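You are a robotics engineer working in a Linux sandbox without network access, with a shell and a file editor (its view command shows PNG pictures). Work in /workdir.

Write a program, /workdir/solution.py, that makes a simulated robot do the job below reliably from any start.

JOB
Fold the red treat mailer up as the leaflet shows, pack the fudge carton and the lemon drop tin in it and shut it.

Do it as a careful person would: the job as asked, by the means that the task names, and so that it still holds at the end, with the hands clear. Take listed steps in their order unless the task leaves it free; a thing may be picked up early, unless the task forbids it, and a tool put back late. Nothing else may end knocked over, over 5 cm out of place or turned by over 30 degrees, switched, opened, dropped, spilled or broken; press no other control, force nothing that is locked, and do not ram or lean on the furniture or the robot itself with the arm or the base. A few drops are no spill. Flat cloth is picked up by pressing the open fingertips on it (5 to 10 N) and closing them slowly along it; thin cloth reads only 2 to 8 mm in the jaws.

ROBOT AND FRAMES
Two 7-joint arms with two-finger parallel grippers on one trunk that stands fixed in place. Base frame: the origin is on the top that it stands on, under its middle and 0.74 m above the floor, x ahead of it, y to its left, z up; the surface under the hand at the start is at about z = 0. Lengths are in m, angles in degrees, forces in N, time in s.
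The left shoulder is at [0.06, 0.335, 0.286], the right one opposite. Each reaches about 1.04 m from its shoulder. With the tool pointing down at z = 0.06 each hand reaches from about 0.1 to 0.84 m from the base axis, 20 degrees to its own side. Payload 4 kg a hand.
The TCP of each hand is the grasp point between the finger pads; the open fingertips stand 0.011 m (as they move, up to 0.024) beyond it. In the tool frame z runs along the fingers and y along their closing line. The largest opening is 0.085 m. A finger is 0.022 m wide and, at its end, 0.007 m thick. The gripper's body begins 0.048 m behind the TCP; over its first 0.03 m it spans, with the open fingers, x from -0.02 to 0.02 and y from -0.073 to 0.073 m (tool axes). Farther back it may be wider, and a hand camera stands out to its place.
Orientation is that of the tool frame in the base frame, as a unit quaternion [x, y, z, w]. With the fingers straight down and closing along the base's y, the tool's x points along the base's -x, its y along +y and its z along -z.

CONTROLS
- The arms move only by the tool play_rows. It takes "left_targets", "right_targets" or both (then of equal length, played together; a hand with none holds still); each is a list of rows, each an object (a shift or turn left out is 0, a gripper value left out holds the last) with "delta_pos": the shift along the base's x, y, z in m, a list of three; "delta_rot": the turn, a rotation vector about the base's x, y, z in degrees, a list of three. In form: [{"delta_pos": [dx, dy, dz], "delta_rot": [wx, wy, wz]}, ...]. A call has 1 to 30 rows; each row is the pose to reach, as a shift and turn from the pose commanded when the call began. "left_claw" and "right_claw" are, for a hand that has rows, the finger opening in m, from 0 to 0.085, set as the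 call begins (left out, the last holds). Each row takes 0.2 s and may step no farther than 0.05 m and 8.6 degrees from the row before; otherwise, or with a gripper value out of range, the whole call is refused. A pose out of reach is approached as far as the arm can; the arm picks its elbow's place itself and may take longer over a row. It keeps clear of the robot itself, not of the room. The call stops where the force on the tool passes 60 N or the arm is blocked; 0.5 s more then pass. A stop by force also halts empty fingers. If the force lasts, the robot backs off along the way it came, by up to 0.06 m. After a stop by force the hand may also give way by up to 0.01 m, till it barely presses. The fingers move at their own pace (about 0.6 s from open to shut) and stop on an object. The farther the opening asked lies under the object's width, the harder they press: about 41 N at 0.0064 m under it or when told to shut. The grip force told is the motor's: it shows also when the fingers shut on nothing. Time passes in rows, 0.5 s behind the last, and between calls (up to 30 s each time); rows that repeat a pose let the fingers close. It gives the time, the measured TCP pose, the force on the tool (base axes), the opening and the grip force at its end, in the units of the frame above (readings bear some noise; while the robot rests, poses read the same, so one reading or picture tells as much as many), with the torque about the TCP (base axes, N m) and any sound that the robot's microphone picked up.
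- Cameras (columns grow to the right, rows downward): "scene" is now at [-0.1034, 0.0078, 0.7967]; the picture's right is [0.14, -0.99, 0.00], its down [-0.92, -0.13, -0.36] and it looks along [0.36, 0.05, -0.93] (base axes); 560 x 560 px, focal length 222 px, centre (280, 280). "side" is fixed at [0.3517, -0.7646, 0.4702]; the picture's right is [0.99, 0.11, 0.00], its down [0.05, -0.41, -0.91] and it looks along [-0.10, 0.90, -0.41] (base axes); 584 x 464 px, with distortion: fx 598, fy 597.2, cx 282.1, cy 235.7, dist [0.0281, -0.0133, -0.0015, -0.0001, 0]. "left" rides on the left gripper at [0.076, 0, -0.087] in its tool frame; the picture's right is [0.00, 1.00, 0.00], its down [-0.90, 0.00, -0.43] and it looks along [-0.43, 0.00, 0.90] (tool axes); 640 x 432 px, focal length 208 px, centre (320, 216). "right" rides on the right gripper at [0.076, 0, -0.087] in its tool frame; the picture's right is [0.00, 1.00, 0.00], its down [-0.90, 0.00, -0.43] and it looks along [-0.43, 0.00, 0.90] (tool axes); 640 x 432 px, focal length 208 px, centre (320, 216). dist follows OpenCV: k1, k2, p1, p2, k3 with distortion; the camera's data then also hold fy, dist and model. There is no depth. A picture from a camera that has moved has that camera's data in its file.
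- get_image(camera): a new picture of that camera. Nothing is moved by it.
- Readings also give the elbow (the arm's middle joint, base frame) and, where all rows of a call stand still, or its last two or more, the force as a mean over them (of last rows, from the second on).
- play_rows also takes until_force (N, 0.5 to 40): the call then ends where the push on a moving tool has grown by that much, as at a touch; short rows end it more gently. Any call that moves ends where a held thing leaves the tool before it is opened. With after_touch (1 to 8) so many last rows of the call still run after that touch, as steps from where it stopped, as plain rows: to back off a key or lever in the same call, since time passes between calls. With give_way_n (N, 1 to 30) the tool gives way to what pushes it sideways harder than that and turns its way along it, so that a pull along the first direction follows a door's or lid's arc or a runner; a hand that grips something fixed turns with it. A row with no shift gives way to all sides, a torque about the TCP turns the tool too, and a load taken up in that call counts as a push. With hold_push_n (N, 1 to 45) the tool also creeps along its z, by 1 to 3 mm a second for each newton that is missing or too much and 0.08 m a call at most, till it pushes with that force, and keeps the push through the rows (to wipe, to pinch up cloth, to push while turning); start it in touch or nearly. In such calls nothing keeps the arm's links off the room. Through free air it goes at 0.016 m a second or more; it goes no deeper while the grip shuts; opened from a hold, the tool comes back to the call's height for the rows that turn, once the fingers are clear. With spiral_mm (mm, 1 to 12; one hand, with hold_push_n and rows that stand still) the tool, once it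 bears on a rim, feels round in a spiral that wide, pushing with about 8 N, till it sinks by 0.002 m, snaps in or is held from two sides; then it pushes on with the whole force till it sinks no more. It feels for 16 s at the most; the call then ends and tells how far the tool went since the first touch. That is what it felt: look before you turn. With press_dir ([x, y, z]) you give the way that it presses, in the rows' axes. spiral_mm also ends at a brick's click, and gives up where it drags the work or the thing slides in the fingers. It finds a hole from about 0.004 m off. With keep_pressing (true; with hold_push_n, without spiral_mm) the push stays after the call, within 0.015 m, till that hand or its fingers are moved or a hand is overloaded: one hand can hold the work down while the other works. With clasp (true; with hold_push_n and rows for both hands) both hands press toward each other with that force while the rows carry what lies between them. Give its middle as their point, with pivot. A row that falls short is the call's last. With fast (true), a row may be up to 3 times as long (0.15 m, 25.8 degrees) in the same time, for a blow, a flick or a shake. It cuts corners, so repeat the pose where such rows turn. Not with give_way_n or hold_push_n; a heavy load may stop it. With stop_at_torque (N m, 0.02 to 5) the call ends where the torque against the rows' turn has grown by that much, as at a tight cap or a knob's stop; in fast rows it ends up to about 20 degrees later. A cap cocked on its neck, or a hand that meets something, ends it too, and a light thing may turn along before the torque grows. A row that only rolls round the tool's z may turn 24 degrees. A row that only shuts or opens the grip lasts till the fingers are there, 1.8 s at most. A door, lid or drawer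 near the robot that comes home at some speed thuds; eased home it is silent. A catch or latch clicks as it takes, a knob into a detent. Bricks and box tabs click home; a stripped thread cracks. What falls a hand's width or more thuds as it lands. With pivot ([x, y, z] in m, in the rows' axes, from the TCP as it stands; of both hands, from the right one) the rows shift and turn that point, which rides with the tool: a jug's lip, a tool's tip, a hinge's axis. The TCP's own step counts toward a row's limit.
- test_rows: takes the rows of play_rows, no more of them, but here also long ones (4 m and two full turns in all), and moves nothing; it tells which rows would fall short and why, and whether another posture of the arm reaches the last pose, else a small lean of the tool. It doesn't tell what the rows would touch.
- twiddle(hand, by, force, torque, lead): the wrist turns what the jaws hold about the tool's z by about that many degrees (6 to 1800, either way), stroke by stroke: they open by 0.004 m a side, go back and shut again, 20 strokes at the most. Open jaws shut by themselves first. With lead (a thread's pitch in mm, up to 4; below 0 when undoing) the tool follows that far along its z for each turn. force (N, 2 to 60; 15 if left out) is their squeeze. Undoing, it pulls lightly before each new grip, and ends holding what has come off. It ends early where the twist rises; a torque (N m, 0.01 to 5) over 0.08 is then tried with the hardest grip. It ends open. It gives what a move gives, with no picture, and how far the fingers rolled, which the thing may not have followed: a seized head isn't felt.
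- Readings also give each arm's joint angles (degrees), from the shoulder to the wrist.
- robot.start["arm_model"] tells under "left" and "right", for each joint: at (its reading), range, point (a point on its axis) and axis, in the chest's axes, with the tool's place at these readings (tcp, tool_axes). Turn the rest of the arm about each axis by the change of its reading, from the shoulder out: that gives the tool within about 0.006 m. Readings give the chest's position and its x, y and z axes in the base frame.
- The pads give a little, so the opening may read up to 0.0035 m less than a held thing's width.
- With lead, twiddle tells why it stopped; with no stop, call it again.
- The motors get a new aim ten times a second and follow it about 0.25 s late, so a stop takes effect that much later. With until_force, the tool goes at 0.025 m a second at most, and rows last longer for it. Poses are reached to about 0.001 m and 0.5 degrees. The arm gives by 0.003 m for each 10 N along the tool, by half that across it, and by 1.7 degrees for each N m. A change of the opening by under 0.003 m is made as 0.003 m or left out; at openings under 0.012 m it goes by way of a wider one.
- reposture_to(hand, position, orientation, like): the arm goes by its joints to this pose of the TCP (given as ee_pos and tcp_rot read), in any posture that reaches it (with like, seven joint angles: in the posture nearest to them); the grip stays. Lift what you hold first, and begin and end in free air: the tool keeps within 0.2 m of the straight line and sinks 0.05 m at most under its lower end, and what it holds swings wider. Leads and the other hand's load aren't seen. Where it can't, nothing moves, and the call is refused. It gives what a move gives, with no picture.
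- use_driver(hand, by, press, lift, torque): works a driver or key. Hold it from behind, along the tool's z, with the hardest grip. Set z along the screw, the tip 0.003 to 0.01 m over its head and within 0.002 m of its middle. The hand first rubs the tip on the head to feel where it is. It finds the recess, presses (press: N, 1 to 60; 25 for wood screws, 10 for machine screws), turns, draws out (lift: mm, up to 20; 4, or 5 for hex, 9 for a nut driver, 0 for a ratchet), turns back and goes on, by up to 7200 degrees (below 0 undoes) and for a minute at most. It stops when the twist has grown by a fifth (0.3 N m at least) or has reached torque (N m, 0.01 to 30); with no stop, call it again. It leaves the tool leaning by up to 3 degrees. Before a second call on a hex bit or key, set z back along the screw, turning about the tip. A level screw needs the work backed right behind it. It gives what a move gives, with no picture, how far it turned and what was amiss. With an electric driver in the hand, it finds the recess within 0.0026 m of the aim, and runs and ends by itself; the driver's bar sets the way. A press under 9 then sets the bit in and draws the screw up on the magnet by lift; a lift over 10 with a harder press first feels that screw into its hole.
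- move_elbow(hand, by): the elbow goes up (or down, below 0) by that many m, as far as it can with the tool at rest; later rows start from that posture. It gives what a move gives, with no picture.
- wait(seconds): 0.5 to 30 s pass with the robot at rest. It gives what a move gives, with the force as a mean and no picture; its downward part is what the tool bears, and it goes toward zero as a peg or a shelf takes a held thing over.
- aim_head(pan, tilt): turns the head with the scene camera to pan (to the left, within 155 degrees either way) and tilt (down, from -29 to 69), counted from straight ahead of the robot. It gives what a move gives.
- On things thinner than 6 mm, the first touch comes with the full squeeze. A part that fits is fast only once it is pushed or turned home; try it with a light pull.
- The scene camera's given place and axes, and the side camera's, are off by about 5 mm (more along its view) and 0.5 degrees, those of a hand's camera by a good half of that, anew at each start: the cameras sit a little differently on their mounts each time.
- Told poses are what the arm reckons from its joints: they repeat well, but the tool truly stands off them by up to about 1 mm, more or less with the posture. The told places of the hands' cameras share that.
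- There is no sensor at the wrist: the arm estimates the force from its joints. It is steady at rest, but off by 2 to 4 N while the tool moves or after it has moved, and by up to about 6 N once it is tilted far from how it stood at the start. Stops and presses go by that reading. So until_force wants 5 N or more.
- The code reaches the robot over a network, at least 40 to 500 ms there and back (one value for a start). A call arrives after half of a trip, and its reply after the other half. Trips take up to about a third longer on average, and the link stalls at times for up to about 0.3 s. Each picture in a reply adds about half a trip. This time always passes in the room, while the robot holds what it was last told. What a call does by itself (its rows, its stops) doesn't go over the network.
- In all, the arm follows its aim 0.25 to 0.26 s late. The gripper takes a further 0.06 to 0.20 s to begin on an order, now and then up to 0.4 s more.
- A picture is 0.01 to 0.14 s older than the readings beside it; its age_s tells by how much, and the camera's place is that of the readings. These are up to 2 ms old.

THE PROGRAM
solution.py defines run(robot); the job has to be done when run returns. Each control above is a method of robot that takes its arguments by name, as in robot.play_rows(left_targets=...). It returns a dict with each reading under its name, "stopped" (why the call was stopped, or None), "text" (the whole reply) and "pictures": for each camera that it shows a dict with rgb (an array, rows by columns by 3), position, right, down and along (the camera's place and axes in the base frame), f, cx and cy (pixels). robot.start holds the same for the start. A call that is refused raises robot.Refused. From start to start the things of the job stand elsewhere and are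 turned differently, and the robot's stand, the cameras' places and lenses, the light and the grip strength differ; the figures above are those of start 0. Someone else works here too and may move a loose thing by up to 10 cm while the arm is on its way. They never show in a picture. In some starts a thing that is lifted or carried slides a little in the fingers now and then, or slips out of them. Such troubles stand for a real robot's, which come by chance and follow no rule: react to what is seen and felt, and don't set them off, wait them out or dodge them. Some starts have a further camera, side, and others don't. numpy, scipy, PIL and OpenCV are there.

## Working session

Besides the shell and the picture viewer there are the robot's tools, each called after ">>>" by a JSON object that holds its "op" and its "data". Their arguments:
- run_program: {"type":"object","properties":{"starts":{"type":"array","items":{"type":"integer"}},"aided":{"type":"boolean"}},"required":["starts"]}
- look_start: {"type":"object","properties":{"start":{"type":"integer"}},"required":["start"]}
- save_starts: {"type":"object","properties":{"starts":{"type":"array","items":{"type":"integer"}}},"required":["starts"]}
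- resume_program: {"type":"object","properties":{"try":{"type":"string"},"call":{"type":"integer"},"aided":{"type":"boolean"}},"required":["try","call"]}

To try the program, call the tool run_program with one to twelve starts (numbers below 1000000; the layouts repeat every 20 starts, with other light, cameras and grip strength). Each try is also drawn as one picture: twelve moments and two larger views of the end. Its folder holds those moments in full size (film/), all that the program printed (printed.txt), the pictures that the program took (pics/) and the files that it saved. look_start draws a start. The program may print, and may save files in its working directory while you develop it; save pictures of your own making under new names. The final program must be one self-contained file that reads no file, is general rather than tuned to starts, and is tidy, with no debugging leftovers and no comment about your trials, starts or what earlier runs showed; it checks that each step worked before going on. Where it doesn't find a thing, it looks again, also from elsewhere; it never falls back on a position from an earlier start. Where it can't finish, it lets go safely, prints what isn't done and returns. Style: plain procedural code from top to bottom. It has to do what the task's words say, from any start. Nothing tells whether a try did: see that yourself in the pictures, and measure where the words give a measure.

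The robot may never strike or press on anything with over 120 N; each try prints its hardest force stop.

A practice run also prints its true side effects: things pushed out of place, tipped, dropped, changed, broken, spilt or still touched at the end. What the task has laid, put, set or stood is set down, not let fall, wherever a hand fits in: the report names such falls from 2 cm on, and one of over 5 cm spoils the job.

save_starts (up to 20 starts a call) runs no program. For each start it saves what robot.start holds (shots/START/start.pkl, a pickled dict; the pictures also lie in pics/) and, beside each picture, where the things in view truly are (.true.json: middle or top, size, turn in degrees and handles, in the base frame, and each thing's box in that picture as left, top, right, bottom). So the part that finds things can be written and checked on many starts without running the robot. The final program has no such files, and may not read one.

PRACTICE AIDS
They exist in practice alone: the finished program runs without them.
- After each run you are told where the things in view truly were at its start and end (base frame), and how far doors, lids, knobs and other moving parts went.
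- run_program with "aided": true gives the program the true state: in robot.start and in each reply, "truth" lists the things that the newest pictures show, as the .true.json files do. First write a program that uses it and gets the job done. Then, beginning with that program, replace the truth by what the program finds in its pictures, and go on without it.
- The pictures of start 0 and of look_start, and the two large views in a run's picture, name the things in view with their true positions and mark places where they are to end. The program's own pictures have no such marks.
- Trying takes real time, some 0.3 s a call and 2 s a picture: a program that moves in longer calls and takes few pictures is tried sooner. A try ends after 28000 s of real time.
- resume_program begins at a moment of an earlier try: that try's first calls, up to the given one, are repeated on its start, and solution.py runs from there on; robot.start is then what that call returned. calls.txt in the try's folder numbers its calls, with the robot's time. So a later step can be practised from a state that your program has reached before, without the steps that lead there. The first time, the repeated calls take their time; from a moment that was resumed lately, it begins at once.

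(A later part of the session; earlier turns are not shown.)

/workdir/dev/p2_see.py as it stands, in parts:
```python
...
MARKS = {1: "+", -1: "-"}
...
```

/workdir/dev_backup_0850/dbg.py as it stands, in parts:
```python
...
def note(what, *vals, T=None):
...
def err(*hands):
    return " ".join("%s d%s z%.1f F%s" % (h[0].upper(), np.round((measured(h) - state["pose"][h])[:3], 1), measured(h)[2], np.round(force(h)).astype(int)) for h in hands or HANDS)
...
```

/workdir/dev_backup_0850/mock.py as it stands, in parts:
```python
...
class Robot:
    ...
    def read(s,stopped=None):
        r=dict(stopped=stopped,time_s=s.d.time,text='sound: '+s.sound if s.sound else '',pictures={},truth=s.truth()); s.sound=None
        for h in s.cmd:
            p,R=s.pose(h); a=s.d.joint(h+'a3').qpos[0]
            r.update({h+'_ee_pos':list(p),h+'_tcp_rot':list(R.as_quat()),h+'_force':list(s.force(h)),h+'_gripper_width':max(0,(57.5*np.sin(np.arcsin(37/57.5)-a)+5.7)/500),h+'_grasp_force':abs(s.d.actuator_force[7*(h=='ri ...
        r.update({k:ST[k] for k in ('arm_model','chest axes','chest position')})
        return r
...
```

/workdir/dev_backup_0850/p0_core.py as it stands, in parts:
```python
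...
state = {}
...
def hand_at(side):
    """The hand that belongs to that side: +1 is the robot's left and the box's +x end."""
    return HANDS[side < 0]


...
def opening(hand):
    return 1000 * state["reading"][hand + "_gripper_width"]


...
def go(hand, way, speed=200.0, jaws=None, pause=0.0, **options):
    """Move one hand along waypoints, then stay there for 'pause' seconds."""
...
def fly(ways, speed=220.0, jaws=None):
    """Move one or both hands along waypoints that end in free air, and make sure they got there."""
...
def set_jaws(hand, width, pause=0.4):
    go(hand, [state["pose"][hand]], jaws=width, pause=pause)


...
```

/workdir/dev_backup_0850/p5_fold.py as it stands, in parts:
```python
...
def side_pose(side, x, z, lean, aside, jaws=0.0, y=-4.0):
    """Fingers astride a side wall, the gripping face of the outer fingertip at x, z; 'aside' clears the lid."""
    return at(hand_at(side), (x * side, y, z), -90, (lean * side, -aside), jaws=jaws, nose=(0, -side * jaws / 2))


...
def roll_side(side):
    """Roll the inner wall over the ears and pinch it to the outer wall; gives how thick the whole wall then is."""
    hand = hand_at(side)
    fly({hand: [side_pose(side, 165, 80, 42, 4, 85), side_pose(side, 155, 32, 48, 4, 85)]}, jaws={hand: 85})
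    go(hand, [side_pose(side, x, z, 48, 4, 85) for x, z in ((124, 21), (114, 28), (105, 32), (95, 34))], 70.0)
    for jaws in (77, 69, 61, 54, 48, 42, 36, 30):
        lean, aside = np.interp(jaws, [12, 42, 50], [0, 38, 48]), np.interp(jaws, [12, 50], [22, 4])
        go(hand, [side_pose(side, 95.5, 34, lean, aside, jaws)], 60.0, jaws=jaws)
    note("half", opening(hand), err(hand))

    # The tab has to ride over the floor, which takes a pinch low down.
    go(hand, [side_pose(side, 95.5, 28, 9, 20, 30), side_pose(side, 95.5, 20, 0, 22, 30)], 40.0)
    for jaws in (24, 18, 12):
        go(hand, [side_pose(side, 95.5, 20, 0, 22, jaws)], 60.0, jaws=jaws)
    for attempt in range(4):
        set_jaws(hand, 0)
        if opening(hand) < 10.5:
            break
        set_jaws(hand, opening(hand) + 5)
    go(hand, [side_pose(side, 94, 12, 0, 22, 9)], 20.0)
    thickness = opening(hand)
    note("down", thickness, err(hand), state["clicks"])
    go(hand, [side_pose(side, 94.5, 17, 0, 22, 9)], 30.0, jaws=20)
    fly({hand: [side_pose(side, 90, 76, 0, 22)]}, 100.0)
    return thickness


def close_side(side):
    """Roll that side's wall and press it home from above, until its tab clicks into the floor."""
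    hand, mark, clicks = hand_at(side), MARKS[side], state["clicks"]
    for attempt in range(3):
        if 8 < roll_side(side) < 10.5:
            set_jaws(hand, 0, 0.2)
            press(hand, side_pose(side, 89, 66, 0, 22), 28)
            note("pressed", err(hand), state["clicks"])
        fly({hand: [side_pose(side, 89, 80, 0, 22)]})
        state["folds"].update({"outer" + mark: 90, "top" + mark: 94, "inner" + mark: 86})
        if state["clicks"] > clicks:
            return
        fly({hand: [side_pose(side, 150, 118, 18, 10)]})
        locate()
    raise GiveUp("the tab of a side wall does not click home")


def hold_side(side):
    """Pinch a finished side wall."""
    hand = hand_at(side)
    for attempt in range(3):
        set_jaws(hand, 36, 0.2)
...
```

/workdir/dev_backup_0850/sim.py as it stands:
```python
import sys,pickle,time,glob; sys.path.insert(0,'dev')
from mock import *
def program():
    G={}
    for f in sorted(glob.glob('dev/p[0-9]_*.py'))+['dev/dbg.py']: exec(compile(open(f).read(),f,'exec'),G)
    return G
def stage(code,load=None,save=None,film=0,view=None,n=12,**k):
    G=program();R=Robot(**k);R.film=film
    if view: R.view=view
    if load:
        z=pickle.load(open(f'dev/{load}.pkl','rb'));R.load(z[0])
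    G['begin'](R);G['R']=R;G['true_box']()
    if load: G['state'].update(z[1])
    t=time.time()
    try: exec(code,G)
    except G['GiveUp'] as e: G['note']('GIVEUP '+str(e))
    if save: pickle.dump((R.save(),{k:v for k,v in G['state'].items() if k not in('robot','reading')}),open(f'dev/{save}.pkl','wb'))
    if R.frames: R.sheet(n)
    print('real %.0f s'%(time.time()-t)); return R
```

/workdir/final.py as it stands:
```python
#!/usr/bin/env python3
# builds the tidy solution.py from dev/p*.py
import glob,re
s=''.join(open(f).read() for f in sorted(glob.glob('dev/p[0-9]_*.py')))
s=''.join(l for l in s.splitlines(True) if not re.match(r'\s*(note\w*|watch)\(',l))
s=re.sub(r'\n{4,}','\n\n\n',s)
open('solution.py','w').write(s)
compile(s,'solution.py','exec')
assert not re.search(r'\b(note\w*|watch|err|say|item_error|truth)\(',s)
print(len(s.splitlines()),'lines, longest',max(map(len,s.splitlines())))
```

```bash
cd /workdir && python3 final.py && cmp solution.py final_v8.py && echo devmatches; sed -n 1,28p dev/dbg.py; sed -n 90,140p dev/dbg.py; cat dev/g.py | head -60; ls -la dev/*.pkl dev/e*.py dev/g.py dev/sim.py dev/mock.py; grep -n "claw\|41\|grip" dev/mock.py | head -30
```

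```text
1493 lines, longest 120
devmatches
# ---- development only
import json
SHORT = {"front wall": "fw", "back wall": "bw", "lid": "lid", "tuck flap": "tf"}
def short(truth):
    seen = {}
    for t in truth or []:
        n = t["name"].replace("red treat mailer ", "")
        seen[SHORT.get(n, "".join(w[0] for w in n.split()) if "now" in t and " " in n else n)] = t
    return seen
MOCK = lambda: "touch" in vars(state["robot"])
def true_now(cams=("side",)):
    seen = {}
    for c in cams: seen.update(short(state["robot"].get_image(camera=c).get("truth")))
    return seen
def say(s):
    if MOCK(): print(s)
    else:
        with open("notes.txt", "a") as f: f.write(s + "\n")
def describe(T):
    s = ""; m = T.get("red treat mailer")
    if m and "box" in state:
        d = turned(1000 * np.array(m["centre"][:2]) - state["box"][:2], -state["box"][2])
        s += " | off %.1f %.1f %.1f tilt %d" % (*d, wrap(m["yaw"] - state["box"][2]), m["tilt"])
        for n in ("fudge carton", "lemon drop tin"):
            if n in T:
                d = turned(1000 * (np.array(T[n]["centre"][:2]) - m["centre"][:2]), -m["yaw"])
                if np.abs(d).max() < 110: s += " %s(%.0f %.0f z%.0f a%.0f)" % (n[0], *d, 1000 * T[n]["centre"][2], wrap(2 * (T[n]["yaw"] - m["yaw"])) / 2)
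    return s + " " + " ".join("%s=%.0f" % (n, t["now"]) for n, t in sorted(T.items()) if abs(t.get("now", 0)) > 1.5 and re.search(ONLY[0], n))
def trace(robot):
    def wrapped(n):
        def call(**k):
            r = getattr(robot, n)(**k); CALLS[0] += 1
            if n == "get_image":
                RECENT.append(r.get("truth"))
                with open("looks.jsonl", "a") as f: f.write(json.dumps(dict(n=CALLS[0], tag=TAG[0], items={k: list(v) for k, v in state["items"].items()}, camera=k["camera"], truth=r.get("truth"), box=list(state.get("box", [])), folds=state["folds"], mounts={c: list(m) for c, m in state["mounts"].items()}), default=float) + "\n")
            elif r["stopped"] or "sound" in r["text"].lower(): say("     > #%d %s %s" % (CALLS[0], (r["stopped"] or "")[:80], " ".join(l[:70] for l in r["text"].split("\n") if "sound" in l.lower())))
            if n == "play_rows" and not r["stopped"]:
                for h in HANDS:
                    d = np.linalg.norm(1000 * np.array(r[h + "_ee_pos"]) - state["pose"][h][:3])
                    if d > 3 + np.linalg.norm(r[h + "_force"]) / 1.8 and "hold_push_n" not in k: say("     > #%d SHORT %s %.0f %s" % (CALLS[0], h, d, " ".join(l[:260] for l in r["text"].split("\n") if not re.match("(left|right|time|chest|head|pict)", l))))
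            return r
        return call
    class Proxy:
        def __getattr__(s, n): return wrapped(n) if n not in ("Refused", "start") else getattr(robot, n)
    return Proxy()
ARMS = {'left': {'at': [1.15, 17.63, -34.16, 82.27, 9.88, 83.07, 144.77], 'range': [[-175.0, 175.0], [-126.0, 126.0], [-175.0, 175.0], [2.0, 145.0], [-175.0, 175.0], [-117.0, 117.0], [-175.0, 175.0]], 'point': [[0.06, 0.33, -0.1283], [0.0601, 0.3354, 0.0], [0.1239, 0.3405, 0.2005], [0.1841, 0.334, 0.4021], [0.3496, 0.2094, 0.3782], [0.4354, 0.1486, 0.3654], [0.4354, 0.1484, 0.198]], 'axis': [[0.0, 0.0, -1.0], [0.02, 0.9998, 0.0], [0.3028, -0.0061, 0.9531], [0.5516, 0.8166, -0.17], [0.8109, -0.5727, -0.1202], [0.577, 0.8168, 0.0003], [0.0006, 0.0, -1.0]], 'slides': [False, False, False, False, False, False, False], 'tcp': [0.4355, 0.1484, 0.0559], 'tool_axes': [[-1.0, 0.0001, -0.0006], [0.0001, 1.0, 0.0], [0.0006, 0.0, -1.0]]}, 'right': {'at': [-17.6, 15.78, -50.48, 88.52, 12.21, 81.33, 146.36], 'range': [[-175.0, 175.0], [-126.0, 126.0], [-175.0, 175.0], [2.0, 145.0], [-175.0, 175.0], [-117.0, 117.0], [-175.0, 175.0]], 'point': [[0.06, -0.33, -0.1283], [0.0584, -0.3351, 0.0], [0.111, -0.3585, 0.2025], [0.1622, -0.3705, 0.4063], [0.3306, -0.251, 0.3767], [0.4177, -0.1928, 0.3611], [0.4179, -0.1923, 0.1936]], 'axis': [[0.0, 0.0, 1.0], [0.3023, 0.9532, 0.0], [-0.2592, 0.0822, -0.9623], [-0.5152, 0.831, 0.2098], [-0.8233, -0.5479, 0.1481], [-0.5539, 0.8326, 0.0007], [-0.0019, -0.0021, 1.0]], 'slides': [False, False, False, False, False, False, False], 'tcp': [0.4182, -0.192, 0.0516], 'tool_axes': [[-1.0, 0.0, -0.0019], [0.0, 1.0, 0.0021], [0.0019, 0.0021, -1.0]]}}
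def recall(mounts=None, **k):
    state.update(k)
    if mounts: state["mounts"] = {c: np.array(m) for c, m in mounts.items()}
import sys; sys.path.insert(0,'dev')
from ortho import *
s=4;ims=[]
for f in ('002','005','008'):
    c=load(f'runs/011_start0/pics/{f}_right.png')
    X,Z=np.meshgrid(np.arange(-100*s,70*s)/s,np.arange(200*s,-30*s,-1)/s)
    P=np.stack([0.38+X/1000,0*X+0.12-0.008,0.2+Z/1000],-1);uv,z=proj(c,P)
    im=cv2.remap(c['rgb'],(uv[...,0]-.5).astype('f'),(uv[...,1]-.5).astype('f'),cv2.INTER_CUBIC)
    im=(255*(im/255)**.55).astype('uint8')
    for x in range(-100,70,20): cv2.line(im,((x+100)*s,0),((x+100)*s,2000),(0,200,255),1);cv2.putText(im,str(x),((x+100)*s,12),0,.4,(0,0,255))
    for x in range(-20,200,20): cv2.line(im,(0,(200-x)*s),(2000,(200-x)*s),(0,200,255),1);cv2.putText(im,str(x),(0,(200-x)*s),0,.4,(0,0,255))
    ims.append(im)
Image.fromarray(np.hstack(ims)).save('v.png')
-rw-r--r-- 1 agent agent  4851 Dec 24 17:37 dev/curled.pkl
-rw-r--r-- 1 agent agent  4862 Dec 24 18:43 dev/curled2.pkl
-rw-r--r-- 1 agent agent  1544 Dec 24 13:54 dev/e1.py
-rw-r--r-- 1 agent agent   940 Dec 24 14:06 dev/e2.py
-rw-r--r-- 1 agent agent   597 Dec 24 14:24 dev/e3.py
-rw-r--r-- 1 agent agent  4817 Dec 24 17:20 dev/ears.pkl
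-rw-r--r-- 1 agent agent   786 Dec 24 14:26 dev/g.py
-rw-r--r-- 1 agent agent  4862 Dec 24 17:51 dev/lid.pkl
-rw-r--r-- 1 agent agent 17558 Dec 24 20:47 dev/mock.py
-rw-r--r-- 1 agent agent  4873 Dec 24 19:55 dev/packed.pkl
-rw-r--r-- 1 agent agent  3241 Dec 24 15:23 dev/roll1.pkl
-rw-r--r-- 1 agent agent  5546 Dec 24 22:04 dev/s13.pkl
-rw-r--r-- 1 agent agent  5546 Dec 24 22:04 dev/s2.pkl
-rw-r--r-- 1 agent agent  4862 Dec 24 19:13 dev/sides.pkl
-rw-r--r-- 1 agent agent   813 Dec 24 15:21 dev/sim.py
-rw-r--r-- 1 agent agent  4907 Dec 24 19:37 dev/tucked.pkl
-rw-r--r-- 1 agent agent  4766 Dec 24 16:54 dev/walls.pkl
-rw-r--r-- 1 agent agent  4907 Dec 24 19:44 dev/wing1.pkl
-rw-r--r-- 1 agent agent  4907 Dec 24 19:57 dev/winged.pkl
1:"""Local stand-in: floating grippers + hinged card. Same call API as the robot (no arms, no pictures)."""
132:            r.update({h+'_ee_pos':list(p),h+'_tcp_rot':list(R.as_quat()),h+'_force':list(s.force(h)),h+'_gripper_width':max(0,(57.5*np.sin(np.arcsin(37/57.5)-a)+5.7)/500),h+'_grasp_force':abs(s.d.actuator_force[7*(h=='right')+6])*10,h+'_elbow':list(fk(h,s.q[h])[2][3]),h+'_joint angles':list(s.q[h])})
148:    def play_rows(s,left_targets=None,right_targets=None,left_claw=None,right_claw=None,until_force=None,hold_push_n=None,press_dir=None,fast=False):
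150:        for h,w in (('left',left_claw),('right',right_claw)):
```

```bash
cd /workdir && cp -r dev dev_backup_1155 && python3 - <<'E'
p='dev/p5_fold.py'
s=open(p).read()
old='''    go(hand, [side_pose(side, 94.5, 17, 0, 22, 9)], 30.0, jaws=20)
    fly({hand: [side_pose(side, 90, 76, 0, 22)]}, 100.0)
    return thickness


def close_side(side):
    """Roll that side's wall and press it home from above, until its tab clicks into the floor."""
    hand, mark, clicks = hand_at(side), MARKS[side], state["clicks"]
    for attempt in range(3):
        if 8 < roll_side(side) < 10.5:
            set_jaws(hand, 0, 0.2)
'''
new='''    go(hand, [side_pose(side, 94.5, 17, 0, 22, 9)], 30.0, jaws=20)
    return thickness


def draw_tab_down(side, jaws):
    """In a light pinch the pads slide down the outer wall and take the inner one along, its tab into the slot."""
    hand = hand_at(side)
    go(hand, [side_pose(side, 94.5, 27, 0, 22, 9)], 40.0)
    set_jaws(hand, jaws, 0.8)
    go(hand, [side_pose(side, 94.5, 11, 0, 22, 9)], 20.0, until_force=40)
    note("drawn", opening(hand), err(hand), state["clicks"])
    set_jaws(hand, 20)


def close_side(side):
    """Roll that side's wall and press it home from above, until its tab clicks into the floor."""
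    hand, mark, clicks = hand_at(side), MARKS[side], state["clicks"]
    for attempt in range(4):
        rolled = 8 < roll_side(side) < 10.5
        for jaws in (8.0, 6.5)[:attempt + 1]:
            if rolled and state["clicks"] == clicks:
                draw_tab_down(side, jaws)
        fly({hand: [side_pose(side, 90, 76, 0, 22)]}, 100.0)
        if rolled:
            set_jaws(hand, 0, 0.2)
'''
assert old in s
open(p,'w').write(s.replace(old,new))
E
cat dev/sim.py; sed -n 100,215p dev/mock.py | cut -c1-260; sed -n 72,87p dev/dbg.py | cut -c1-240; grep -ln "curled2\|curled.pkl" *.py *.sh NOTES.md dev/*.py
```

```text
import sys,pickle,time,glob; sys.path.insert(0,'dev')
from mock import *
def program():
    G={}
    for f in sorted(glob.glob('dev/p[0-9]_*.py'))+['dev/dbg.py']: exec(compile(open(f).read(),f,'exec'),G)
    return G
def stage(code,load=None,save=None,film=0,view=None,n=12,**k):
    G=program();R=Robot(**k);R.film=film
    if view: R.view=view
    if load:
        z=pickle.load(open(f'dev/{load}.pkl','rb'));R.load(z[0])
    G['begin'](R);G['R']=R;G['true_box']()
    if load: G['state'].update(z[1])
    t=time.time()
    try: exec(code,G)
    except G['GiveUp'] as e: G['note']('GIVEUP '+str(e))
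    if save: pickle.dump((R.save(),{k:v for k,v in G['state'].items() if k not in('robot','reading')}),open(f'dev/{save}.pkl','wb'))
    if R.frames: R.sheet(n)
    print('real %.0f s'%(time.time()-t)); return R
        m,d=s.m,s.d
        for _ in range(n):
            for i,h in enumerate(('left','right')):
                d.mocap_pos[i]=s.aim[h][0]; d.mocap_quat[i]=np.roll(s.aim[h][1].as_quat(),1)
                s.wc[h]+=np.clip(s.w[h]-s.wc[h],-.003,.003)
                d.ctrl[7*i+6]=np.arcsin(37/57.5)-np.arcsin((s.wc[h]*500-5.7-(2 if s.wc[h]<.001 else 0))/57.5)
            mujoco.mj_step(m,d,10)
            q=np.degrees(d.qpos[s.qa]);q0=np.degrees(m.qpos_spring[s.qa]); s.mx=np.maximum(s.mx,q)
            e=q-q0; lim=16.5+(1-s.keep)*np.where(e>0,np.maximum(q,s.mx*s.iso),s.mx*s.iso)
            q0+=np.sign(e)*(np.maximum(abs(e)-lim,0)+np.maximum(np.minimum(abs(e),lim)-.82*lim,0)*.02/2.5); m.qpos_spring[s.qa]=np.radians(q0)
            for k,sg in (('r',1),('l',-1)):
                E=m.equality(k+'tab').id
                if not d.eq_active[E] and q[s.J.index(k+'iw')]>50:
                    b=d.body(k+'iw');f=d.body('floor');p=f.xmat.reshape(3,3).T@(b.xpos+b.xmat.reshape(3,3)@[sg*.2138,0,0]-f.xpos)
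                    if abs(p[0]-sg*.0866)<.0015 and p[2]<.0036 and s.latch: m.eq_data[E][:6]=[sg*.2138,0,0,sg*.0866,0,.0031]; d.eq_active[E]=1; s.sound='a click'
            for h in s.cmd:
                for k in 'ab':
                    c=-np.degrees(d.joint(h+k+'4').qpos[0])
                    if c>3: s.touch[(h+'_'+k,'CURL')]=max(s.touch.get((h+'_'+k,'CURL'),0),c)
            for i in range(d.ncon):
                a,b=m.geom(d.contact[i].geom1).name,m.geom(d.contact[i].geom2).name
                if '_' in a+b:
                    f=np.zeros(6);mujoco.mj_contactForce(m,d,i,f);k=tuple(sorted((a,b),key=lambda n:'_' not in n))
                    if f[0]>.05 and a[:4]!=b[:4]: s.touch[k]=max(s.touch.get(k,0),f[0])
    sound=None; latch=True; elb={'left':(999,-999,999),'right':(999,-999,999)}
    def pose(s,h): b=s.d.body(h); return b.xpos.copy(),Ro.from_quat(np.roll(b.xquat,-1))
    def force(s,h):
        i=7*(h=='right'); return -s.aim[h][1].apply(s.d.actuator_force[i:i+3])
    def read(s,stopped=None):
        r=dict(stopped=stopped,time_s=s.d.time,text='sound: '+s.sound if s.sound else '',pictures={},truth=s.truth()); s.sound=None
        for h in s.cmd:
            p,R=s.pose(h); a=s.d.joint(h+'a3').qpos[0]
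            r.update({h+'_ee_pos':list(p),h+'_tcp_rot':list(R.as_quat()),h+'_force':list(s.force(h)),h+'_gripper_width':max(0,(57.5*np.sin(np.arcsin(37/57.5)-a)+5.7)/500),h+'_grasp_force':abs(s.d.actuator_force[7*(h=='right')+6])*10,h+'_elbow':list(fk(h,s.q[h]
        r.update({k:ST[k] for k in ('arm_model','chest axes','chest position')})
        return r
    def truth(s):
        T=[]
        for n,b in (('red treat mailer','floor'),('fudge carton','carton'),('lemon drop tin','tin')):
            b=s.d.body(b);M=b.xmat.reshape(3,3);T.append(dict(name=n,centre=list(np.round(b.xpos,4)),yaw=round(np.degrees(np.arctan2(M[1,0],M[0,0])),1),tilt=round(np.degrees(np.arccos(min(1,M[2,2]))))))
        return T+[dict(name=n,now=a) for n,a in s.ang().items()]
    def get_image(s,camera): return dict(stopped=None,text='',pictures={},truth=s.truth())
    def reposture_to(s,hand,position,orientation,like):
        q0=s.q[hand];q1=s.q[hand]=ik(hand,np.array(like),np.array(position),Ro.from_quat(orientation));n=int(25+abs(q1-q0).max()*2.5);p0=s.aim[hand][0];dev=0
        for t in np.linspace(0,1,n):
            p,R=fk(hand,q0+(q1-q0)*t)[:2];s.aim[hand]=(p,Ro.from_matrix(R));s.tick();dev=max(dev,np.linalg.norm(p-p0-(position-p0)*t))
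        s.touch[(hand+'_swing','mm')]=1000*dev;s.cmd[hand]=s.aim[hand]=(np.array(position),Ro.from_quat(orientation));s.tick(15);return s.read()
    def aim_head(s,**k): return s.read()
    def wait(s,seconds): s.tick(int(seconds*50)+20); return s.read()
    def play_rows(s,left_targets=None,right_targets=None,left_claw=None,right_claw=None,until_force=None,hold_push_n=None,press_dir=None,fast=False):
        T={h:t for h,t in (('left',left_targets),('right',right_targets)) if t}
        for h,w in (('left',left_claw),('right',right_claw)):
            if w is not None: assert h in T and 0<=w<=.085; s.w[h]=w
        P={h:[s.cmd[h]]+[(s.cmd[h][0]+r['delta_pos'],Ro.from_rotvec(r['delta_rot'],degrees=True)*s.cmd[h][1]) for r in T[h]] for h in T}
        n=len(next(iter(T.values()))); assert 1<=n<=30 and all(len(t)==n for t in T.values())
        for h in T:
            for a,b in zip(P[h],P[h][1:]):
                assert np.linalg.norm(a[0]-b[0])<=.05 and np.degrees((b[1]*a[1].inv()).magnitude())<=8.6,'row too long'
                w=1000*b[0]+b[1].apply([0,0,-310]);dd=np.linalg.norm(w-(60,335 if h=='left' else -335,286))
                if dd<260: k=(h+'_wrist','HOLE');s.touch[k]=max(s.touch.get(k,0),261-dd)
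                if abs(w[1])>355: k=(h+'_wrist','WIDE');s.touch[k]=max(s.touch.get(k,0),abs(w[1])-354)
            P[h]+=[P[h][-1]]*3
        off=np.zeros(3);F0={h:s.force(h) for h in T};stop=None
        for i in range(n+3):
            k=10 if not until_force else max(10,int(max(np.linalg.norm(P[h][i+1][0]-P[h][i][0]) for h in T)/.0005))
            for j in range(k):
                for h in T:
                    (p0,R0),(p1,R1)=P[h][i:i+2];t=(j+1)/k
                    if hold_push_n: off+=np.array(press_dir)*np.clip((hold_push_n+s.force(h)@press_dir)*.002,-.016,.016)*.02
                    s.aim[h]=(p0+(p1-p0)*t+off,Ro.from_rotvec((R1*R0.inv()).as_rotvec()*t)*R0)
                s.tick()
                for h in T:
                    if np.linalg.norm(s.force(h))>60: stop='force'
                    if until_force and np.linalg.norm(s.force(h)-F0[h])>until_force: stop='touch'
                if stop: break
            for h in T:
                s.q[h]=q=ik(h,s.q[h],*s.aim[h]);e=abs(fk(h,q)[2][3][1])*1000;lo,hi=np.array(AM[h]['range']).T;o=np.maximum(lo+3-q,q-hi+3)
                e=fk(h,q)[2][3][1]*(1000 if h=='left' else -1000);s.elb[h]=(min(s.elb[h][0],e),max(s.elb[h][1],e),min(s.elb[h][2],q[5]))
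                pass
                if o.max()>0: k=(h+'_q%d'%(o.argmax()+1),'LIMIT');s.touch[k]=max(s.touch.get(k,0),o.max()+1)
            if stop: break
            if s.film and i%s.film==s.film-1: s.snap()
        for h in s.cmd: s.cmd[h]=s.aim[h]=(s.pose(h)[0],s.aim[h][1]) if stop else s.aim[h]
        s.tick(10); return s.read(stop)
    film=0; view=(-90,15)
    def snap(s,label=''):
        m,d=s.m,s.d;f=d.body('floor');M=f.xmat.reshape(3,3);yaw=np.arctan2(M[1,0],M[0,0]);az,el=np.radians(s.view[:2]);az+=yaw
        e=np.array([np.cos(az)*np.cos(el),np.sin(az)*np.cos(el),np.sin(el)]);r=np.array([-np.sin(az),np.cos(az),0]);u=np.cross(e,r);sc=s.view[2] if len(s.view)>2 else 1.0
        c=np.array([*f.xpos[:2],.085/sc])+(M@np.array(s.view[3])/1000 if len(s.view)>3 else 0);im=np.full((260,380,3),235,np.uint8);L=[]
        for g in range(4,m.ngeom):
            t=m.geom_type[g];z=m.geom_size[g]
            if t==7: i=m.geom_dataid[g];V=m.mesh_vert[m.mesh_vertadr[i]:m.mesh_vertadr[i]+m.mesh_vertnum[i]]
            elif t==6: V=np.array([(a,b,k) for a in(-1,1) for b in(-1,1) for k in(-1,1)])*z
            elif t==5: V=np.array([(z[0]*np.cos(a),z[0]*np.sin(a),k*z[1]) for a in np.arange(12)*np.pi/6 for k in(-1,1)])
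            else: continue
            V=V@d.geom_xmat[g].reshape(3,3).T+d.geom_xpos[g]-c;n=m.geom(g).name
            L.append(((V@e).mean()-(n=='floor'),cv2.convexHull((16*np.c_[190+V@r*1000*sc,130-V@u*1000*sc]).astype(np.int32)),(90,140,220) if n.startswith('left_') else (90,200,120) if n.startswith('right_') else tuple(int(255*x) for x in m.geom_rgba[g][:3])))
        for _,H,col in sorted(L,key=lambda a:a[0]):
            o=im.copy();cv2.fillConvexPoly(o,H,col,16,4);im=cv2.addWeighted(o,.55,im,.45,0);cv2.polylines(im,[H],True,(0,0,0),1,16,4)
        cv2.putText(im,'%.1f %s'%(d.time,label),(3,12),0,.42,(0,0,0));s.frames.append(im)
    def sheet(s,n=12,cols=4,last=0):
        F=[s.frames[i] for i in np.unique(np.linspace(0,len(s.frames)-1,n).astype(int))];F+=[F[0]*0]*(-len(F)%cols)
        Image.fromarray(np.vstack([np.hstack(F[i:i+cols]) for i in range(0,len(F),cols)])).save('v.png')
    if "touch" in vars(robot):
        for h in HANDS: state["pose"][h][3] = -180 if h == "left" else 180
        def true_item(name):
            t = true_now()[{"carton": "fudge carton", "tin": "lemon drop tin"}[name]]
            return np.array([1000 * t["centre"][0], 1000 * t["centre"][1], t["yaw"]])
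        def m_find(names, hands=HANDS):
            fly({hand: over(hand, lookout(hand), 250) for hand in hands}); state["items"].update({n: true_item(n) for n in names})
        def m_locate(*loose):
            T = true_now(); m = T["red treat mailer"]; old = state["box"]
            state["box"] = np.array([1000 * m["centre"][0], 1000 * m["centre"][1], old[2] + wrap(m["yaw"] - old[2])])
            state["folds"].update({n: T[BRIEF[n]]["now"] for n in loose})
            note("LOC", state["box"] - old); return np.hypot(*(state["box"] - old)[:2]) + 2 * abs(state["box"][2] - old[2])
        def m_fold(name, views=None, angles=range(0, 100, 5)):
            a = true_now()[BRIEF[name]]["now"] if name != "floor" else 9 * np.sign(angles[-1]); state["folds"][name] = min(angles, key=lambda x: abs(x - a)); note("FOLD", name, a); return state["folds"][name]
        globals().update(find_items=m_find, item_near=lambda v, n, a, r=0: true_item(n.split()[-1]), locate=m_locate, measure_fold=m_fold, look=lambda *c: [{"place": np.zeros(3)} for _ in c])
LOOK = {k: ('scene',) for k in ('GIVEUP', 'lowered', 'straight', 'guided', 'entered', 'home', 'dragged', 'swept')}; ONLY = ['.']; ELB = [0]; TAG = [""]; RECENT = []; CALLS = [0]
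```

```bash
cd /workdir && cat > tq.py <<'E'
import sys; sys.path.insert(0,'dev')
from sim import *
which=sys.argv[1]
if which=='a':
    stage("state.setdefault('clicks',0)\nnote('begin',err(),opening('left'),opening('right'))\nclose_side(1)\nnote('end',state['clicks'])",load='curled2')
else:
    stage("state.setdefault('clicks',0)\nnote('begin',err(),opening('left'),opening('right'))\nR.latch=False\nclose_side(1)\nnote('end',state['clicks'])",load='curled2')
E
(timeout 100 python3 tq.py a > ta.txt 2>&1 & timeout 100 python3 tq.py b > tb.txt 2>&1 & wait); cut -c1-330 ta.txt; echo; cut -c1-330 tb.txt
```

```text
 279 #0 begin L d[0.9 0.8 7.7] z54.1 F[ 0  4 27] R d[ 0. -0.  0.] z140.5 F[0 0 0] 8.4 0.3 | off 0.0 -4.7 0.1 tilt 0 bw=82 fw=82 lbe=85 lfe=88 liw=40 low=51 lwt=49 rbe=90 rfe=90 riw=91 row=90 rwt=90 tf=35 || Lpadb~row:11 Lpada~riw:16
 292 #0 half 29.8 L d[-0. -0. -0.] z60.8 F[0 0 0] | off -4.7 -3.7 -0.7 tilt 0 bw=82 fw=82 lbe=85 lfe=88 lid=-2 liw=40 low=50 lwt=49 rbe=89 rfe=90 riw=91 row=89 rwt=89 tf=35 || Lwrist~WIDE:31 Lpadb~row:10 Lpada~riw:13
 299 #0 down 8.2 L d[ 0.4 -0.3  7.5] z42.0 F[-3 -1 26] 1 | off -1.7 -5.2 0.2 tilt 0 bw=83 fw=84 lbe=84 lfe=88 lid=-3 liw=39 low=48 lwt=48 rbe=89 rfe=89 riw=91 row=89 rwt=90 tf=34 || Lpadb~row:19 Lpada~riw:29
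 305 #0 drawn 10.0 L d[ 0.5 -0.   5. ] z38.5 F[-1  0 17] 1 | off -0.7 -4.7 0.1 tilt 0 bw=83 fw=84 lbe=84 lfe=88 lid=-3 liw=38 low=47 lwt=47 rbe=89 rfe=90 riw=89 row=89 rwt=91 tf=34 || Lpadb~row:9 Lpada~riw:18
 310 #0 pressed L d[ 0.2 -0.1  8.3] z86.7 F[-4 -1 29] 1 | off -0.2 -5.0 0.3 tilt 0 bw=83 fw=84 lbe=84 lfe=88 lid=-3 liw=38 low=47 lwt=47 rbe=89 rfe=90 riw=87 row=90 rwt=93 tf=34 || Lpadb~row:1 Lpada~rwt:6 Lpadb~rwt:14
 313 #0 LOC [ 5.1 -0.2  0.3] | off 0.0 0.0 0.0 tilt 0 bw=83 fw=84 lbe=84 lfe=88 lid=-3 liw=38 low=47 lwt=47 rbe=89 rfe=90 riw=88 row=89 rwt=92 tf=34 || Lpada~rwt:4 Lpadb~rwt:10
 325 #0 half 29.8 L d[-0. -0. -0.] z60.8 F[0 0 0] | off -4.8 0.5 -0.5 tilt 0 bw=83 fw=83 lbe=84 lfe=88 lid=-3 liw=38 low=47 lwt=47 rbe=89 rfe=90 riw=88 row=89 rwt=92 tf=34 || Lwrist~WIDE:31
 332 #0 down 8.1 L d[ 0.3 -0.2  7.7] z42.2 F[-3 -1 27] 1 | off -1.6 -0.7 0.2 tilt 0 bw=84 fw=84 lbe=84 lfe=88 lid=-4 liw=38 low=46 lwt=47 rbe=89 rfe=89 riw=90 row=89 rwt=91 tf=34 || Lpadb~row:21 Lpada~riw:27
 338 #0 drawn 10.0 L d[ 0.5 -0.   5. ] z38.5 F[-1  0 17] 1 | off -0.7 -0.8 0.1 tilt 0 bw=83 fw=84 lbe=84 lfe=88 lid=-3 liw=38 low=45 lwt=47 rbe=89 rfe=90 riw=89 row=89 rwt=91 tf=34 || Lpadb~row:9 Lpada~riw:20
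 344 #0 drawn 9.3 L d[ 0.6 -0.1  7. ] z40.6 F[-1  0 25] 1 | off -0.8 -0.3 0.1 tilt 0 bw=83 fw=84 lbe=84 lfe=88 lid=-3 liw=38 low=45 lwt=47 rbe=90 rfe=90 riw=87 row=90 rwt=94 tf=34 || Lpadb~row:8 Lpada~riw:14
 349 #0 pressed L d[ 0.3 -0.1  8.3] z86.7 F[-4 -1 29] 1 | off -0.1 -0.6 0.2 tilt 0 bw=83 fw=84 lbe=84 lfe=88 lid=-3 liw=38 low=45 lwt=46 rbe=89 rfe=90 riw=87 row=89 rwt=93 tf=34 || Lpada~riw:6 Lpada~rwt:5 Lpadb~rwt:15
 352 #0 LOC [ 0.5 -0.1  0.3] | off 0.0 0.0 0.0 tilt 0 bw=83 fw=84 lbe=84 lfe=88 lid=-3 liw=38 low=45 lwt=46 rbe=89 rfe=90 riw=87 row=89 rwt=93 tf=34 || Lpada~rwt:4 Lpadb~rwt:11
 364 #0 half 29.8 L d[-0. -0. -0.] z60.8 F[0 0 0] | off -4.5 0.8 -0.5 tilt 0 bw=83 fw=84 lbe=84 lfe=88 lid=-3 liw=38 low=45 lwt=46 rbe=89 rfe=90 riw=87 row=89 rwt=93 tf=34 || Lwrist~WIDE:31 Lpadb~row:1
 371 #0 down 8.3 L d[ 0.3 -0.2  7.7] z42.2 F[-3 -1 27] 1 | off -1.6 -0.6 0.2 tilt 0 bw=84 fw=84 lbe=84 lfe=88 lid=-4 liw=38 low=45 lwt=46 rbe=89 rfe=89 riw=90 row=89 rwt=91 tf=34 || Lpadb~row:18 Lpada~riw:28
 377 #0 drawn 10.0 L d[ 0.5 -0.   5. ] z38.5 F[-1  0 17] 1 | off -0.7 -0.1 0.1 tilt 0 bw=83 fw=84 lbe=84 lfe=88 lid=-4 liw=38 low=44 lwt=46 rbe=89 rfe=89 riw=90 row=89 rwt=91 tf=34 || Lpadb~row:9 Lpada~riw:13
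 383 #0 drawn 9.3 L d[ 0.6 -0.   7.1] z40.6 F[-1  0 25] 1 | off -0.7 0.3 0.1 tilt 0 bw=83 fw=84 lbe=84 lfe=88 lid=-3 liw=38 low=44 lwt=46 rbe=90 rfe=90 riw=87 row=90 rwt=94 tf=34 || Lpadb~row:8 Lpada~riw:14
 388 #0 pressed L d[ 0.3 -0.1  8.3] z86.7 F[-4 -1 29] 1 | off -0.2 0.5 0.1 tilt 0 bw=83 fw=84 lbe=84 lfe=88 lid=-3 liw=38 low=44 lwt=46 rbe=89 rfe=90 riw=87 row=89 rwt=93 tf=34 || Lpadb~row:4 Lpada~rwt:6 Lpadb~rwt:14
 391 #0 LOC [-0.6 -0.2  0.2] | off 0.0 0.0 0.0 tilt 0 bw=83 fw=84 lbe=84 lfe=88 lid=-3 liw=38 low=44 lwt=46 rbe=89 rfe=90 riw=87 row=89 rwt=93 tf=34 || Lpada~rwt:4 Lpadb~rwt:11
 403 #0 half 29.8 L d[-0. -0. -0.] z60.8 F[0 0 0] | off -4.7 1.2 -0.4 tilt 0 bw=83 fw=84 lbe=84 lfe=88 lid=-3 liw=38 low=44 lwt=46 rbe=89 rfe=90 riw=87 row=89 rwt=93 tf=34 || Lwrist~WIDE:31 Lpadb~row:2
 410 #0 down 8.3 L d[ 0.2 -0.2  7.7] z42.2 F[-3 -1 27] 1 | off -1.6 0.4 0.1 tilt 0 bw=84 fw=84 lbe=84 lfe=88 lid=-4 liw=38 low=43 lwt=46 rbe=89 rfe=89 riw=89 row=89 rwt=92 tf=34 || Lpadb~row:22 Lpada~riw:30
 416 #0 drawn 10.0 L d[0.5 0.  5. ] z38.5 F[-1  0 17] 1 | off -0.7 0.7 0.1 tilt 0 bw=83 fw=84 lbe=84 lfe=88 lid=-4 liw=37 low=43 lwt=46 rbe=89 rfe=90 riw=89 row=89 rwt=92 tf=34 || Lpadb~row:10 Lpada~riw:15
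 422 #0 drawn 9.3 L d[ 0.6 -0.   7.1] z40.6 F[-1  0 25] 1 | off -0.7 1.1 0.1 tilt 0 bw=83 fw=84 lbe=84 lfe=88 lid=-3 liw=37 low=43 lwt=46 rbe=90 rfe=90 riw=87 row=90 rwt=94 tf=34 || Lpadb~row:8 Lpada~riw:13
 427 #0 pressed L d[ 0.3 -0.1  8.3] z86.7 F[-4 -1 29] 1 | off 0.7 1.1 0.0 tilt 0 bw=83 fw=84 lbe=84 lfe=88 lid=-3 liw=37 low=43 lwt=46 rbe=89 rfe=90 riw=87 row=89 rwt=93 tf=34 || Lpadb~row:4 Lpada~riw:5 Lpada~rwt:5 Lpadb~rwt:16
 430 #0 LOC [-1.1  0.7  0. ] | off 0.0 0.0 0.0 tilt 0 bw=83 fw=84 lbe=84 lfe=88 lid=-3 liw=37 low=43 lwt=46 rbe=89 rfe=90 riw=87 row=89 rwt=93 tf=34 || Lpada~rwt:3 Lpadb~rwt:12
 430 #0 GIVEUP the tab of a side wall does not click home  | off 0.0 0.0 0.0 tilt 0 bw=83 fw=84 lbe=84 lfe=88 lid=-3 liw=37 low=43 lwt=46 rbe=89 rfe=90 riw=87 row=89 rwt=93 tf=34 || 
real 15 s

 279 #0 begin L d[0.9 0.8 7.7] z54.1 F[ 0  4 27] R d[ 0. -0.  0.] z140.5 F[0 0 0] 8.4 0.3 | off 0.0 -4.7 0.1 tilt 0 bw=82 fw=82 lbe=85 lfe=88 liw=40 low=51 lwt=49 rbe=90 rfe=90 riw=91 row=90 rwt=90 tf=35 || Lpadb~row:11 Lpada~riw:16
 292 #0 half 29.8 L d[-0. -0. -0.] z60.8 F[0 0 0] | off -4.7 -3.7 -0.7 tilt 0 bw=82 fw=82 lbe=85 lfe=88 lid=-2 liw=40 low=50 lwt=49 rbe=89 rfe=90 riw=91 row=89 rwt=89 tf=35 || Lwrist~WIDE:31 Lpadb~row:10 Lpada~riw:13
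 299 #0 down 8.2 L d[ 0.4 -0.3  7.5] z42.0 F[-3 -1 26] 1 | off -1.7 -5.2 0.2 tilt 0 bw=83 fw=84 lbe=84 lfe=88 lid=-3 liw=39 low=48 lwt=48 rbe=89 rfe=89 riw=91 row=89 rwt=90 tf=34 || Lpadb~row:19 Lpada~riw:29
 305 #0 drawn 10.0 L d[ 0.5 -0.   5. ] z38.5 F[-1  0 17] 1 | off -0.7 -4.7 0.1 tilt 0 bw=83 fw=84 lbe=84 lfe=88 lid=-3 liw=38 low=47 lwt=47 rbe=89 rfe=90 riw=89 row=89 rwt=91 tf=34 || Lpadb~row:9 Lpada~riw:18
 310 #0 pressed L d[ 0.2 -0.1  8.3] z86.7 F[-4 -1 29] 1 | off -0.2 -5.0 0.3 tilt 0 bw=83 fw=84 lbe=84 lfe=88 lid=-3 liw=38 low=47 lwt=47 rbe=89 rfe=90 riw=87 row=90 rwt=93 tf=34 || Lpadb~row:1 Lpada~rwt:6 Lpadb~rwt:14
 313 #0 LOC [ 5.1 -0.2  0.3] | off 0.0 0.0 0.0 tilt 0 bw=83 fw=84 lbe=84 lfe=88 lid=-3 liw=38 low=47 lwt=47 rbe=89 rfe=90 riw=88 row=89 rwt=92 tf=34 || Lpada~rwt:4 Lpadb~rwt:10
 325 #0 half 29.8 L d[-0. -0. -0.] z60.8 F[0 0 0] | off -4.8 0.5 -0.5 tilt 0 bw=83 fw=83 lbe=84 lfe=88 lid=-3 liw=38 low=47 lwt=47 rbe=89 rfe=90 riw=88 row=89 rwt=92 tf=34 || Lwrist~WIDE:31
 332 #0 down 8.1 L d[ 0.3 -0.2  7.7] z42.2 F[-3 -1 27] 1 | off -1.6 -0.7 0.2 tilt 0 bw=84 fw=84 lbe=84 lfe=88 lid=-4 liw=38 low=46 lwt=47 rbe=89 rfe=89 riw=90 row=89 rwt=91 tf=34 || Lpadb~row:21 Lpada~riw:27
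 338 #0 drawn 10.0 L d[ 0.5 -0.   5. ] z38.5 F[-1  0 17] 1 | off -0.7 -0.8 0.1 tilt 0 bw=83 fw=84 lbe=84 lfe=88 lid=-3 liw=38 low=45 lwt=47 rbe=89 rfe=90 riw=89 row=89 rwt=91 tf=34 || Lpadb~row:9 Lpada~riw:20
 344 #0 drawn 9.3 L d[ 0.6 -0.1  7. ] z40.6 F[-1  0 25] 1 | off -0.8 -0.3 0.1 tilt 0 bw=83 fw=84 lbe=84 lfe=88 lid=-3 liw=38 low=45 lwt=47 rbe=90 rfe=90 riw=87 row=90 rwt=94 tf=34 || Lpadb~row:8 Lpada~riw:14
 349 #0 pressed L d[ 0.3 -0.1  8.3] z86.7 F[-4 -1 29] 1 | off -0.1 -0.6 0.2 tilt 0 bw=83 fw=84 lbe=84 lfe=88 lid=-3 liw=38 low=45 lwt=46 rbe=89 rfe=90 riw=87 row=89 rwt=93 tf=34 || Lpada~riw:6 Lpada~rwt:5 Lpadb~rwt:15
 352 #0 LOC [ 0.5 -0.1  0.3] | off 0.0 0.0 0.0 tilt 0 bw=83 fw=84 lbe=84 lfe=88 lid=-3 liw=38 low=45 lwt=46 rbe=89 rfe=90 riw=87 row=89 rwt=93 tf=34 || Lpada~rwt:4 Lpadb~rwt:11
 364 #0 half 29.8 L d[-0. -0. -0.] z60.8 F[0 0 0] | off -4.5 0.8 -0.5 tilt 0 bw=83 fw=84 lbe=84 lfe=88 lid=-3 liw=38 low=45 lwt=46 rbe=89 rfe=90 riw=87 row=89 rwt=93 tf=34 || Lwrist~WIDE:31 Lpadb~row:1
 371 #0 down 8.3 L d[ 0.3 -0.2  7.7] z42.2 F[-3 -1 27] 1 | off -1.6 -0.6 0.2 tilt 0 bw=84 fw=84 lbe=84 lfe=88 lid=-4 liw=38 low=45 lwt=46 rbe=89 rfe=89 riw=90 row=89 rwt=91 tf=34 || Lpadb~row:18 Lpada~riw:28
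 377 #0 drawn 10.0 L d[ 0.5 -0.   5. ] z38.5 F[-1  0 17] 1 | off -0.7 -0.1 0.1 tilt 0 bw=83 fw=84 lbe=84 lfe=88 lid=-4 liw=38 low=44 lwt=46 rbe=89 rfe=89 riw=90 row=89 rwt=91 tf=34 || Lpadb~row:9 Lpada~riw:13
 383 #0 drawn 9.3 L d[ 0.6 -0.   7.1] z40.6 F[-1  0 25] 1 | off -0.7 0.3 0.1 tilt 0 bw=83 fw=84 lbe=84 lfe=88 lid=-3 liw=38 low=44 lwt=46 rbe=90 rfe=90 riw=87 row=90 rwt=94 tf=34 || Lpadb~row:8 Lpada~riw:14
 388 #0 pressed L d[ 0.3 -0.1  8.3] z86.7 F[-4 -1 29] 1 | off -0.2 0.5 0.1 tilt 0 bw=83 fw=84 lbe=84 lfe=88 lid=-3 liw=38 low=44 lwt=46 rbe=89 rfe=90 riw=87 row=89 rwt=93 tf=34 || Lpadb~row:4 Lpada~rwt:6 Lpadb~rwt:14
 391 #0 LOC [-0.6 -0.2  0.2] | off 0.0 0.0 0.0 tilt 0 bw=83 fw=84 lbe=84 lfe=88 lid=-3 liw=38 low=44 lwt=46 rbe=89 rfe=90 riw=87 row=89 rwt=93 tf=34 || Lpada~rwt:4 Lpadb~rwt:11
 403 #0 half 29.8 L d[-0. -0. -0.] z60.8 F[0 0 0] | off -4.7 1.2 -0.4 tilt 0 bw=83 fw=84 lbe=84 lfe=88 lid=-3 liw=38 low=44 lwt=46 rbe=89 rfe=90 riw=87 row=89 rwt=93 tf=34 || Lwrist~WIDE:31 Lpadb~row:2
 410 #0 down 8.3 L d[ 0.2 -0.2  7.7] z42.2 F[-3 -1 27] 1 | off -1.6 0.4 0.1 tilt 0 bw=84 fw=84 lbe=84 lfe=88 lid=-4 liw=38 low=43 lwt=46 rbe=89 rfe=89 riw=89 row=89 rwt=92 tf=34 || Lpadb~row:22 Lpada~riw:30
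 416 #0 drawn 10.0 L d[0.5 0.  5. ] z38.5 F[-1  0 17] 1 | off -0.7 0.7 0.1 tilt 0 bw=83 fw=84 lbe=84 lfe=88 lid=-4 liw=37 low=43 lwt=46 rbe=89 rfe=90 riw=89 row=89 rwt=92 tf=34 || Lpadb~row:10 Lpada~riw:15
 422 #0 drawn 9.3 L d[ 0.6 -0.   7.1] z40.6 F[-1  0 25] 1 | off -0.7 1.1 0.1 tilt 0 bw=83 fw=84 lbe=84 lfe=88 lid=-3 liw=37 low=43 lwt=46 rbe=90 rfe=90 riw=87 row=90 rwt=94 tf=34 || Lpadb~row:8 Lpada~riw:13
 427 #0 pressed L d[ 0.3 -0.1  8.3] z86.7 F[-4 -1 29] 1 | off 0.7 1.1 0.0 tilt 0 bw=83 fw=84 lbe=84 lfe=88 lid=-3 liw=37 low=43 lwt=46 rbe=89 rfe=90 riw=87 row=89 rwt=93 tf=34 || Lpadb~row:4 Lpada~riw:5 Lpada~rwt:5 Lpadb~rwt:16
 430 #0 LOC [-1.1  0.7  0. ] | off 0.0 0.0 0.0 tilt 0 bw=83 fw=84 lbe=84 lfe=88 lid=-3 liw=37 low=43 lwt=46 rbe=89 rfe=90 riw=87 row=89 rwt=93 tf=34 || Lpada~rwt:3 Lpadb~rwt:12
 430 #0 GIVEUP the tab of a side wall does not click home  | off 0.0 0.0 0.0 tilt 0 bw=83 fw=84 lbe=84 lfe=88 lid=-3 liw=37 low=43 lwt=46 rbe=89 rfe=90 riw=87 row=89 rwt=93 tf=34 || 
real 15 s
```

```bash
cd /workdir && cat > tq.py <<'E'
import sys; sys.path.insert(0,'dev')
from sim import *
stage("ONLY[0]='^l(iw|ow|wt)'\nclose_side(-1)\nnote('end',state['clicks'])",load='curled2')
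E
timeout 100 python3 tq.py 2>&1 | cut -c1-220; python3 final.py; diff final_v8.py solution.py
```

```text
 291 #0 half 30.1 R d[ 0.  -0.4  1.3] z62.1 F[ 0 -1  4] | off -0.1 -4.5 0.2 tilt 0 liw=61 low=90 lwt=75 || Lpadb~row:16 Lpada~riw:27 Rpadb~liwtab:1 Rpada~low:12 Ra~CURL:3 Rpadb~liw:4
 299 #0 down 8.3 R d[ 0.2 -0.8  7.5] z42.0 F[-4 -4 26] 2 | off 0.0 -4.0 0.2 tilt 0 liw=97 low=90 lwt=84 || Lpadb~row:15 Lpada~riw:27 Rpada~low:17 Rpadb~liw:31
 304 #0 pressed R d[0.1 0.1 8.3] z86.7 F[-4  1 29] 2 | off 0.0 -4.0 0.3 tilt 0 liw=87 low=89 lwt=93 || Lpadb~row:15 Lpada~riw:28 Rpada~low:11 Rpadb~liw:11 Rpadb~lwt:6 Rpada~lwt:15
 305 #0 end 2 | off -0.1 -4.0 0.2 tilt 0 liw=87 low=89 lwt=93 || Lpadb~row:13 Lpada~riw:23 Rpada~lwt:11 Rpadb~lwt:4
real 4 s
1506 lines, longest 120
1177d1176
<     fly({hand: [side_pose(side, 90, 76, 0, 22)]}, 100.0)
1180a1180,1188
> def draw_tab_down(side, jaws):
>     """In a light pinch the pads slide down the outer wall and take the inner one along, its tab into the slot."""
>     hand = hand_at(side)
>     go(hand, [side_pose(side, 94.5, 27, 0, 22, 9)], 40.0)
>     set_jaws(hand, jaws, 0.8)
>     go(hand, [side_pose(side, 94.5, 11, 0, 22, 9)], 20.0, until_force=40)
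>     set_jaws(hand, 20)
> 
> 
1184,1185c1192,1198
<     for attempt in range(3):
<         if 8 < roll_side(side) < 10.5:
---
>     for attempt in range(4):
>         rolled = 8 < roll_side(side) < 10.5
>         for jaws in (8.0, 6.5)[:attempt + 1]:
>             if rolled and state["clicks"] == clicks:
>                 draw_tab_down(side, jaws)
>         fly({hand: [side_pose(side, 90, 76, 0, 22)]}, 100.0)
>         if rolled:
```

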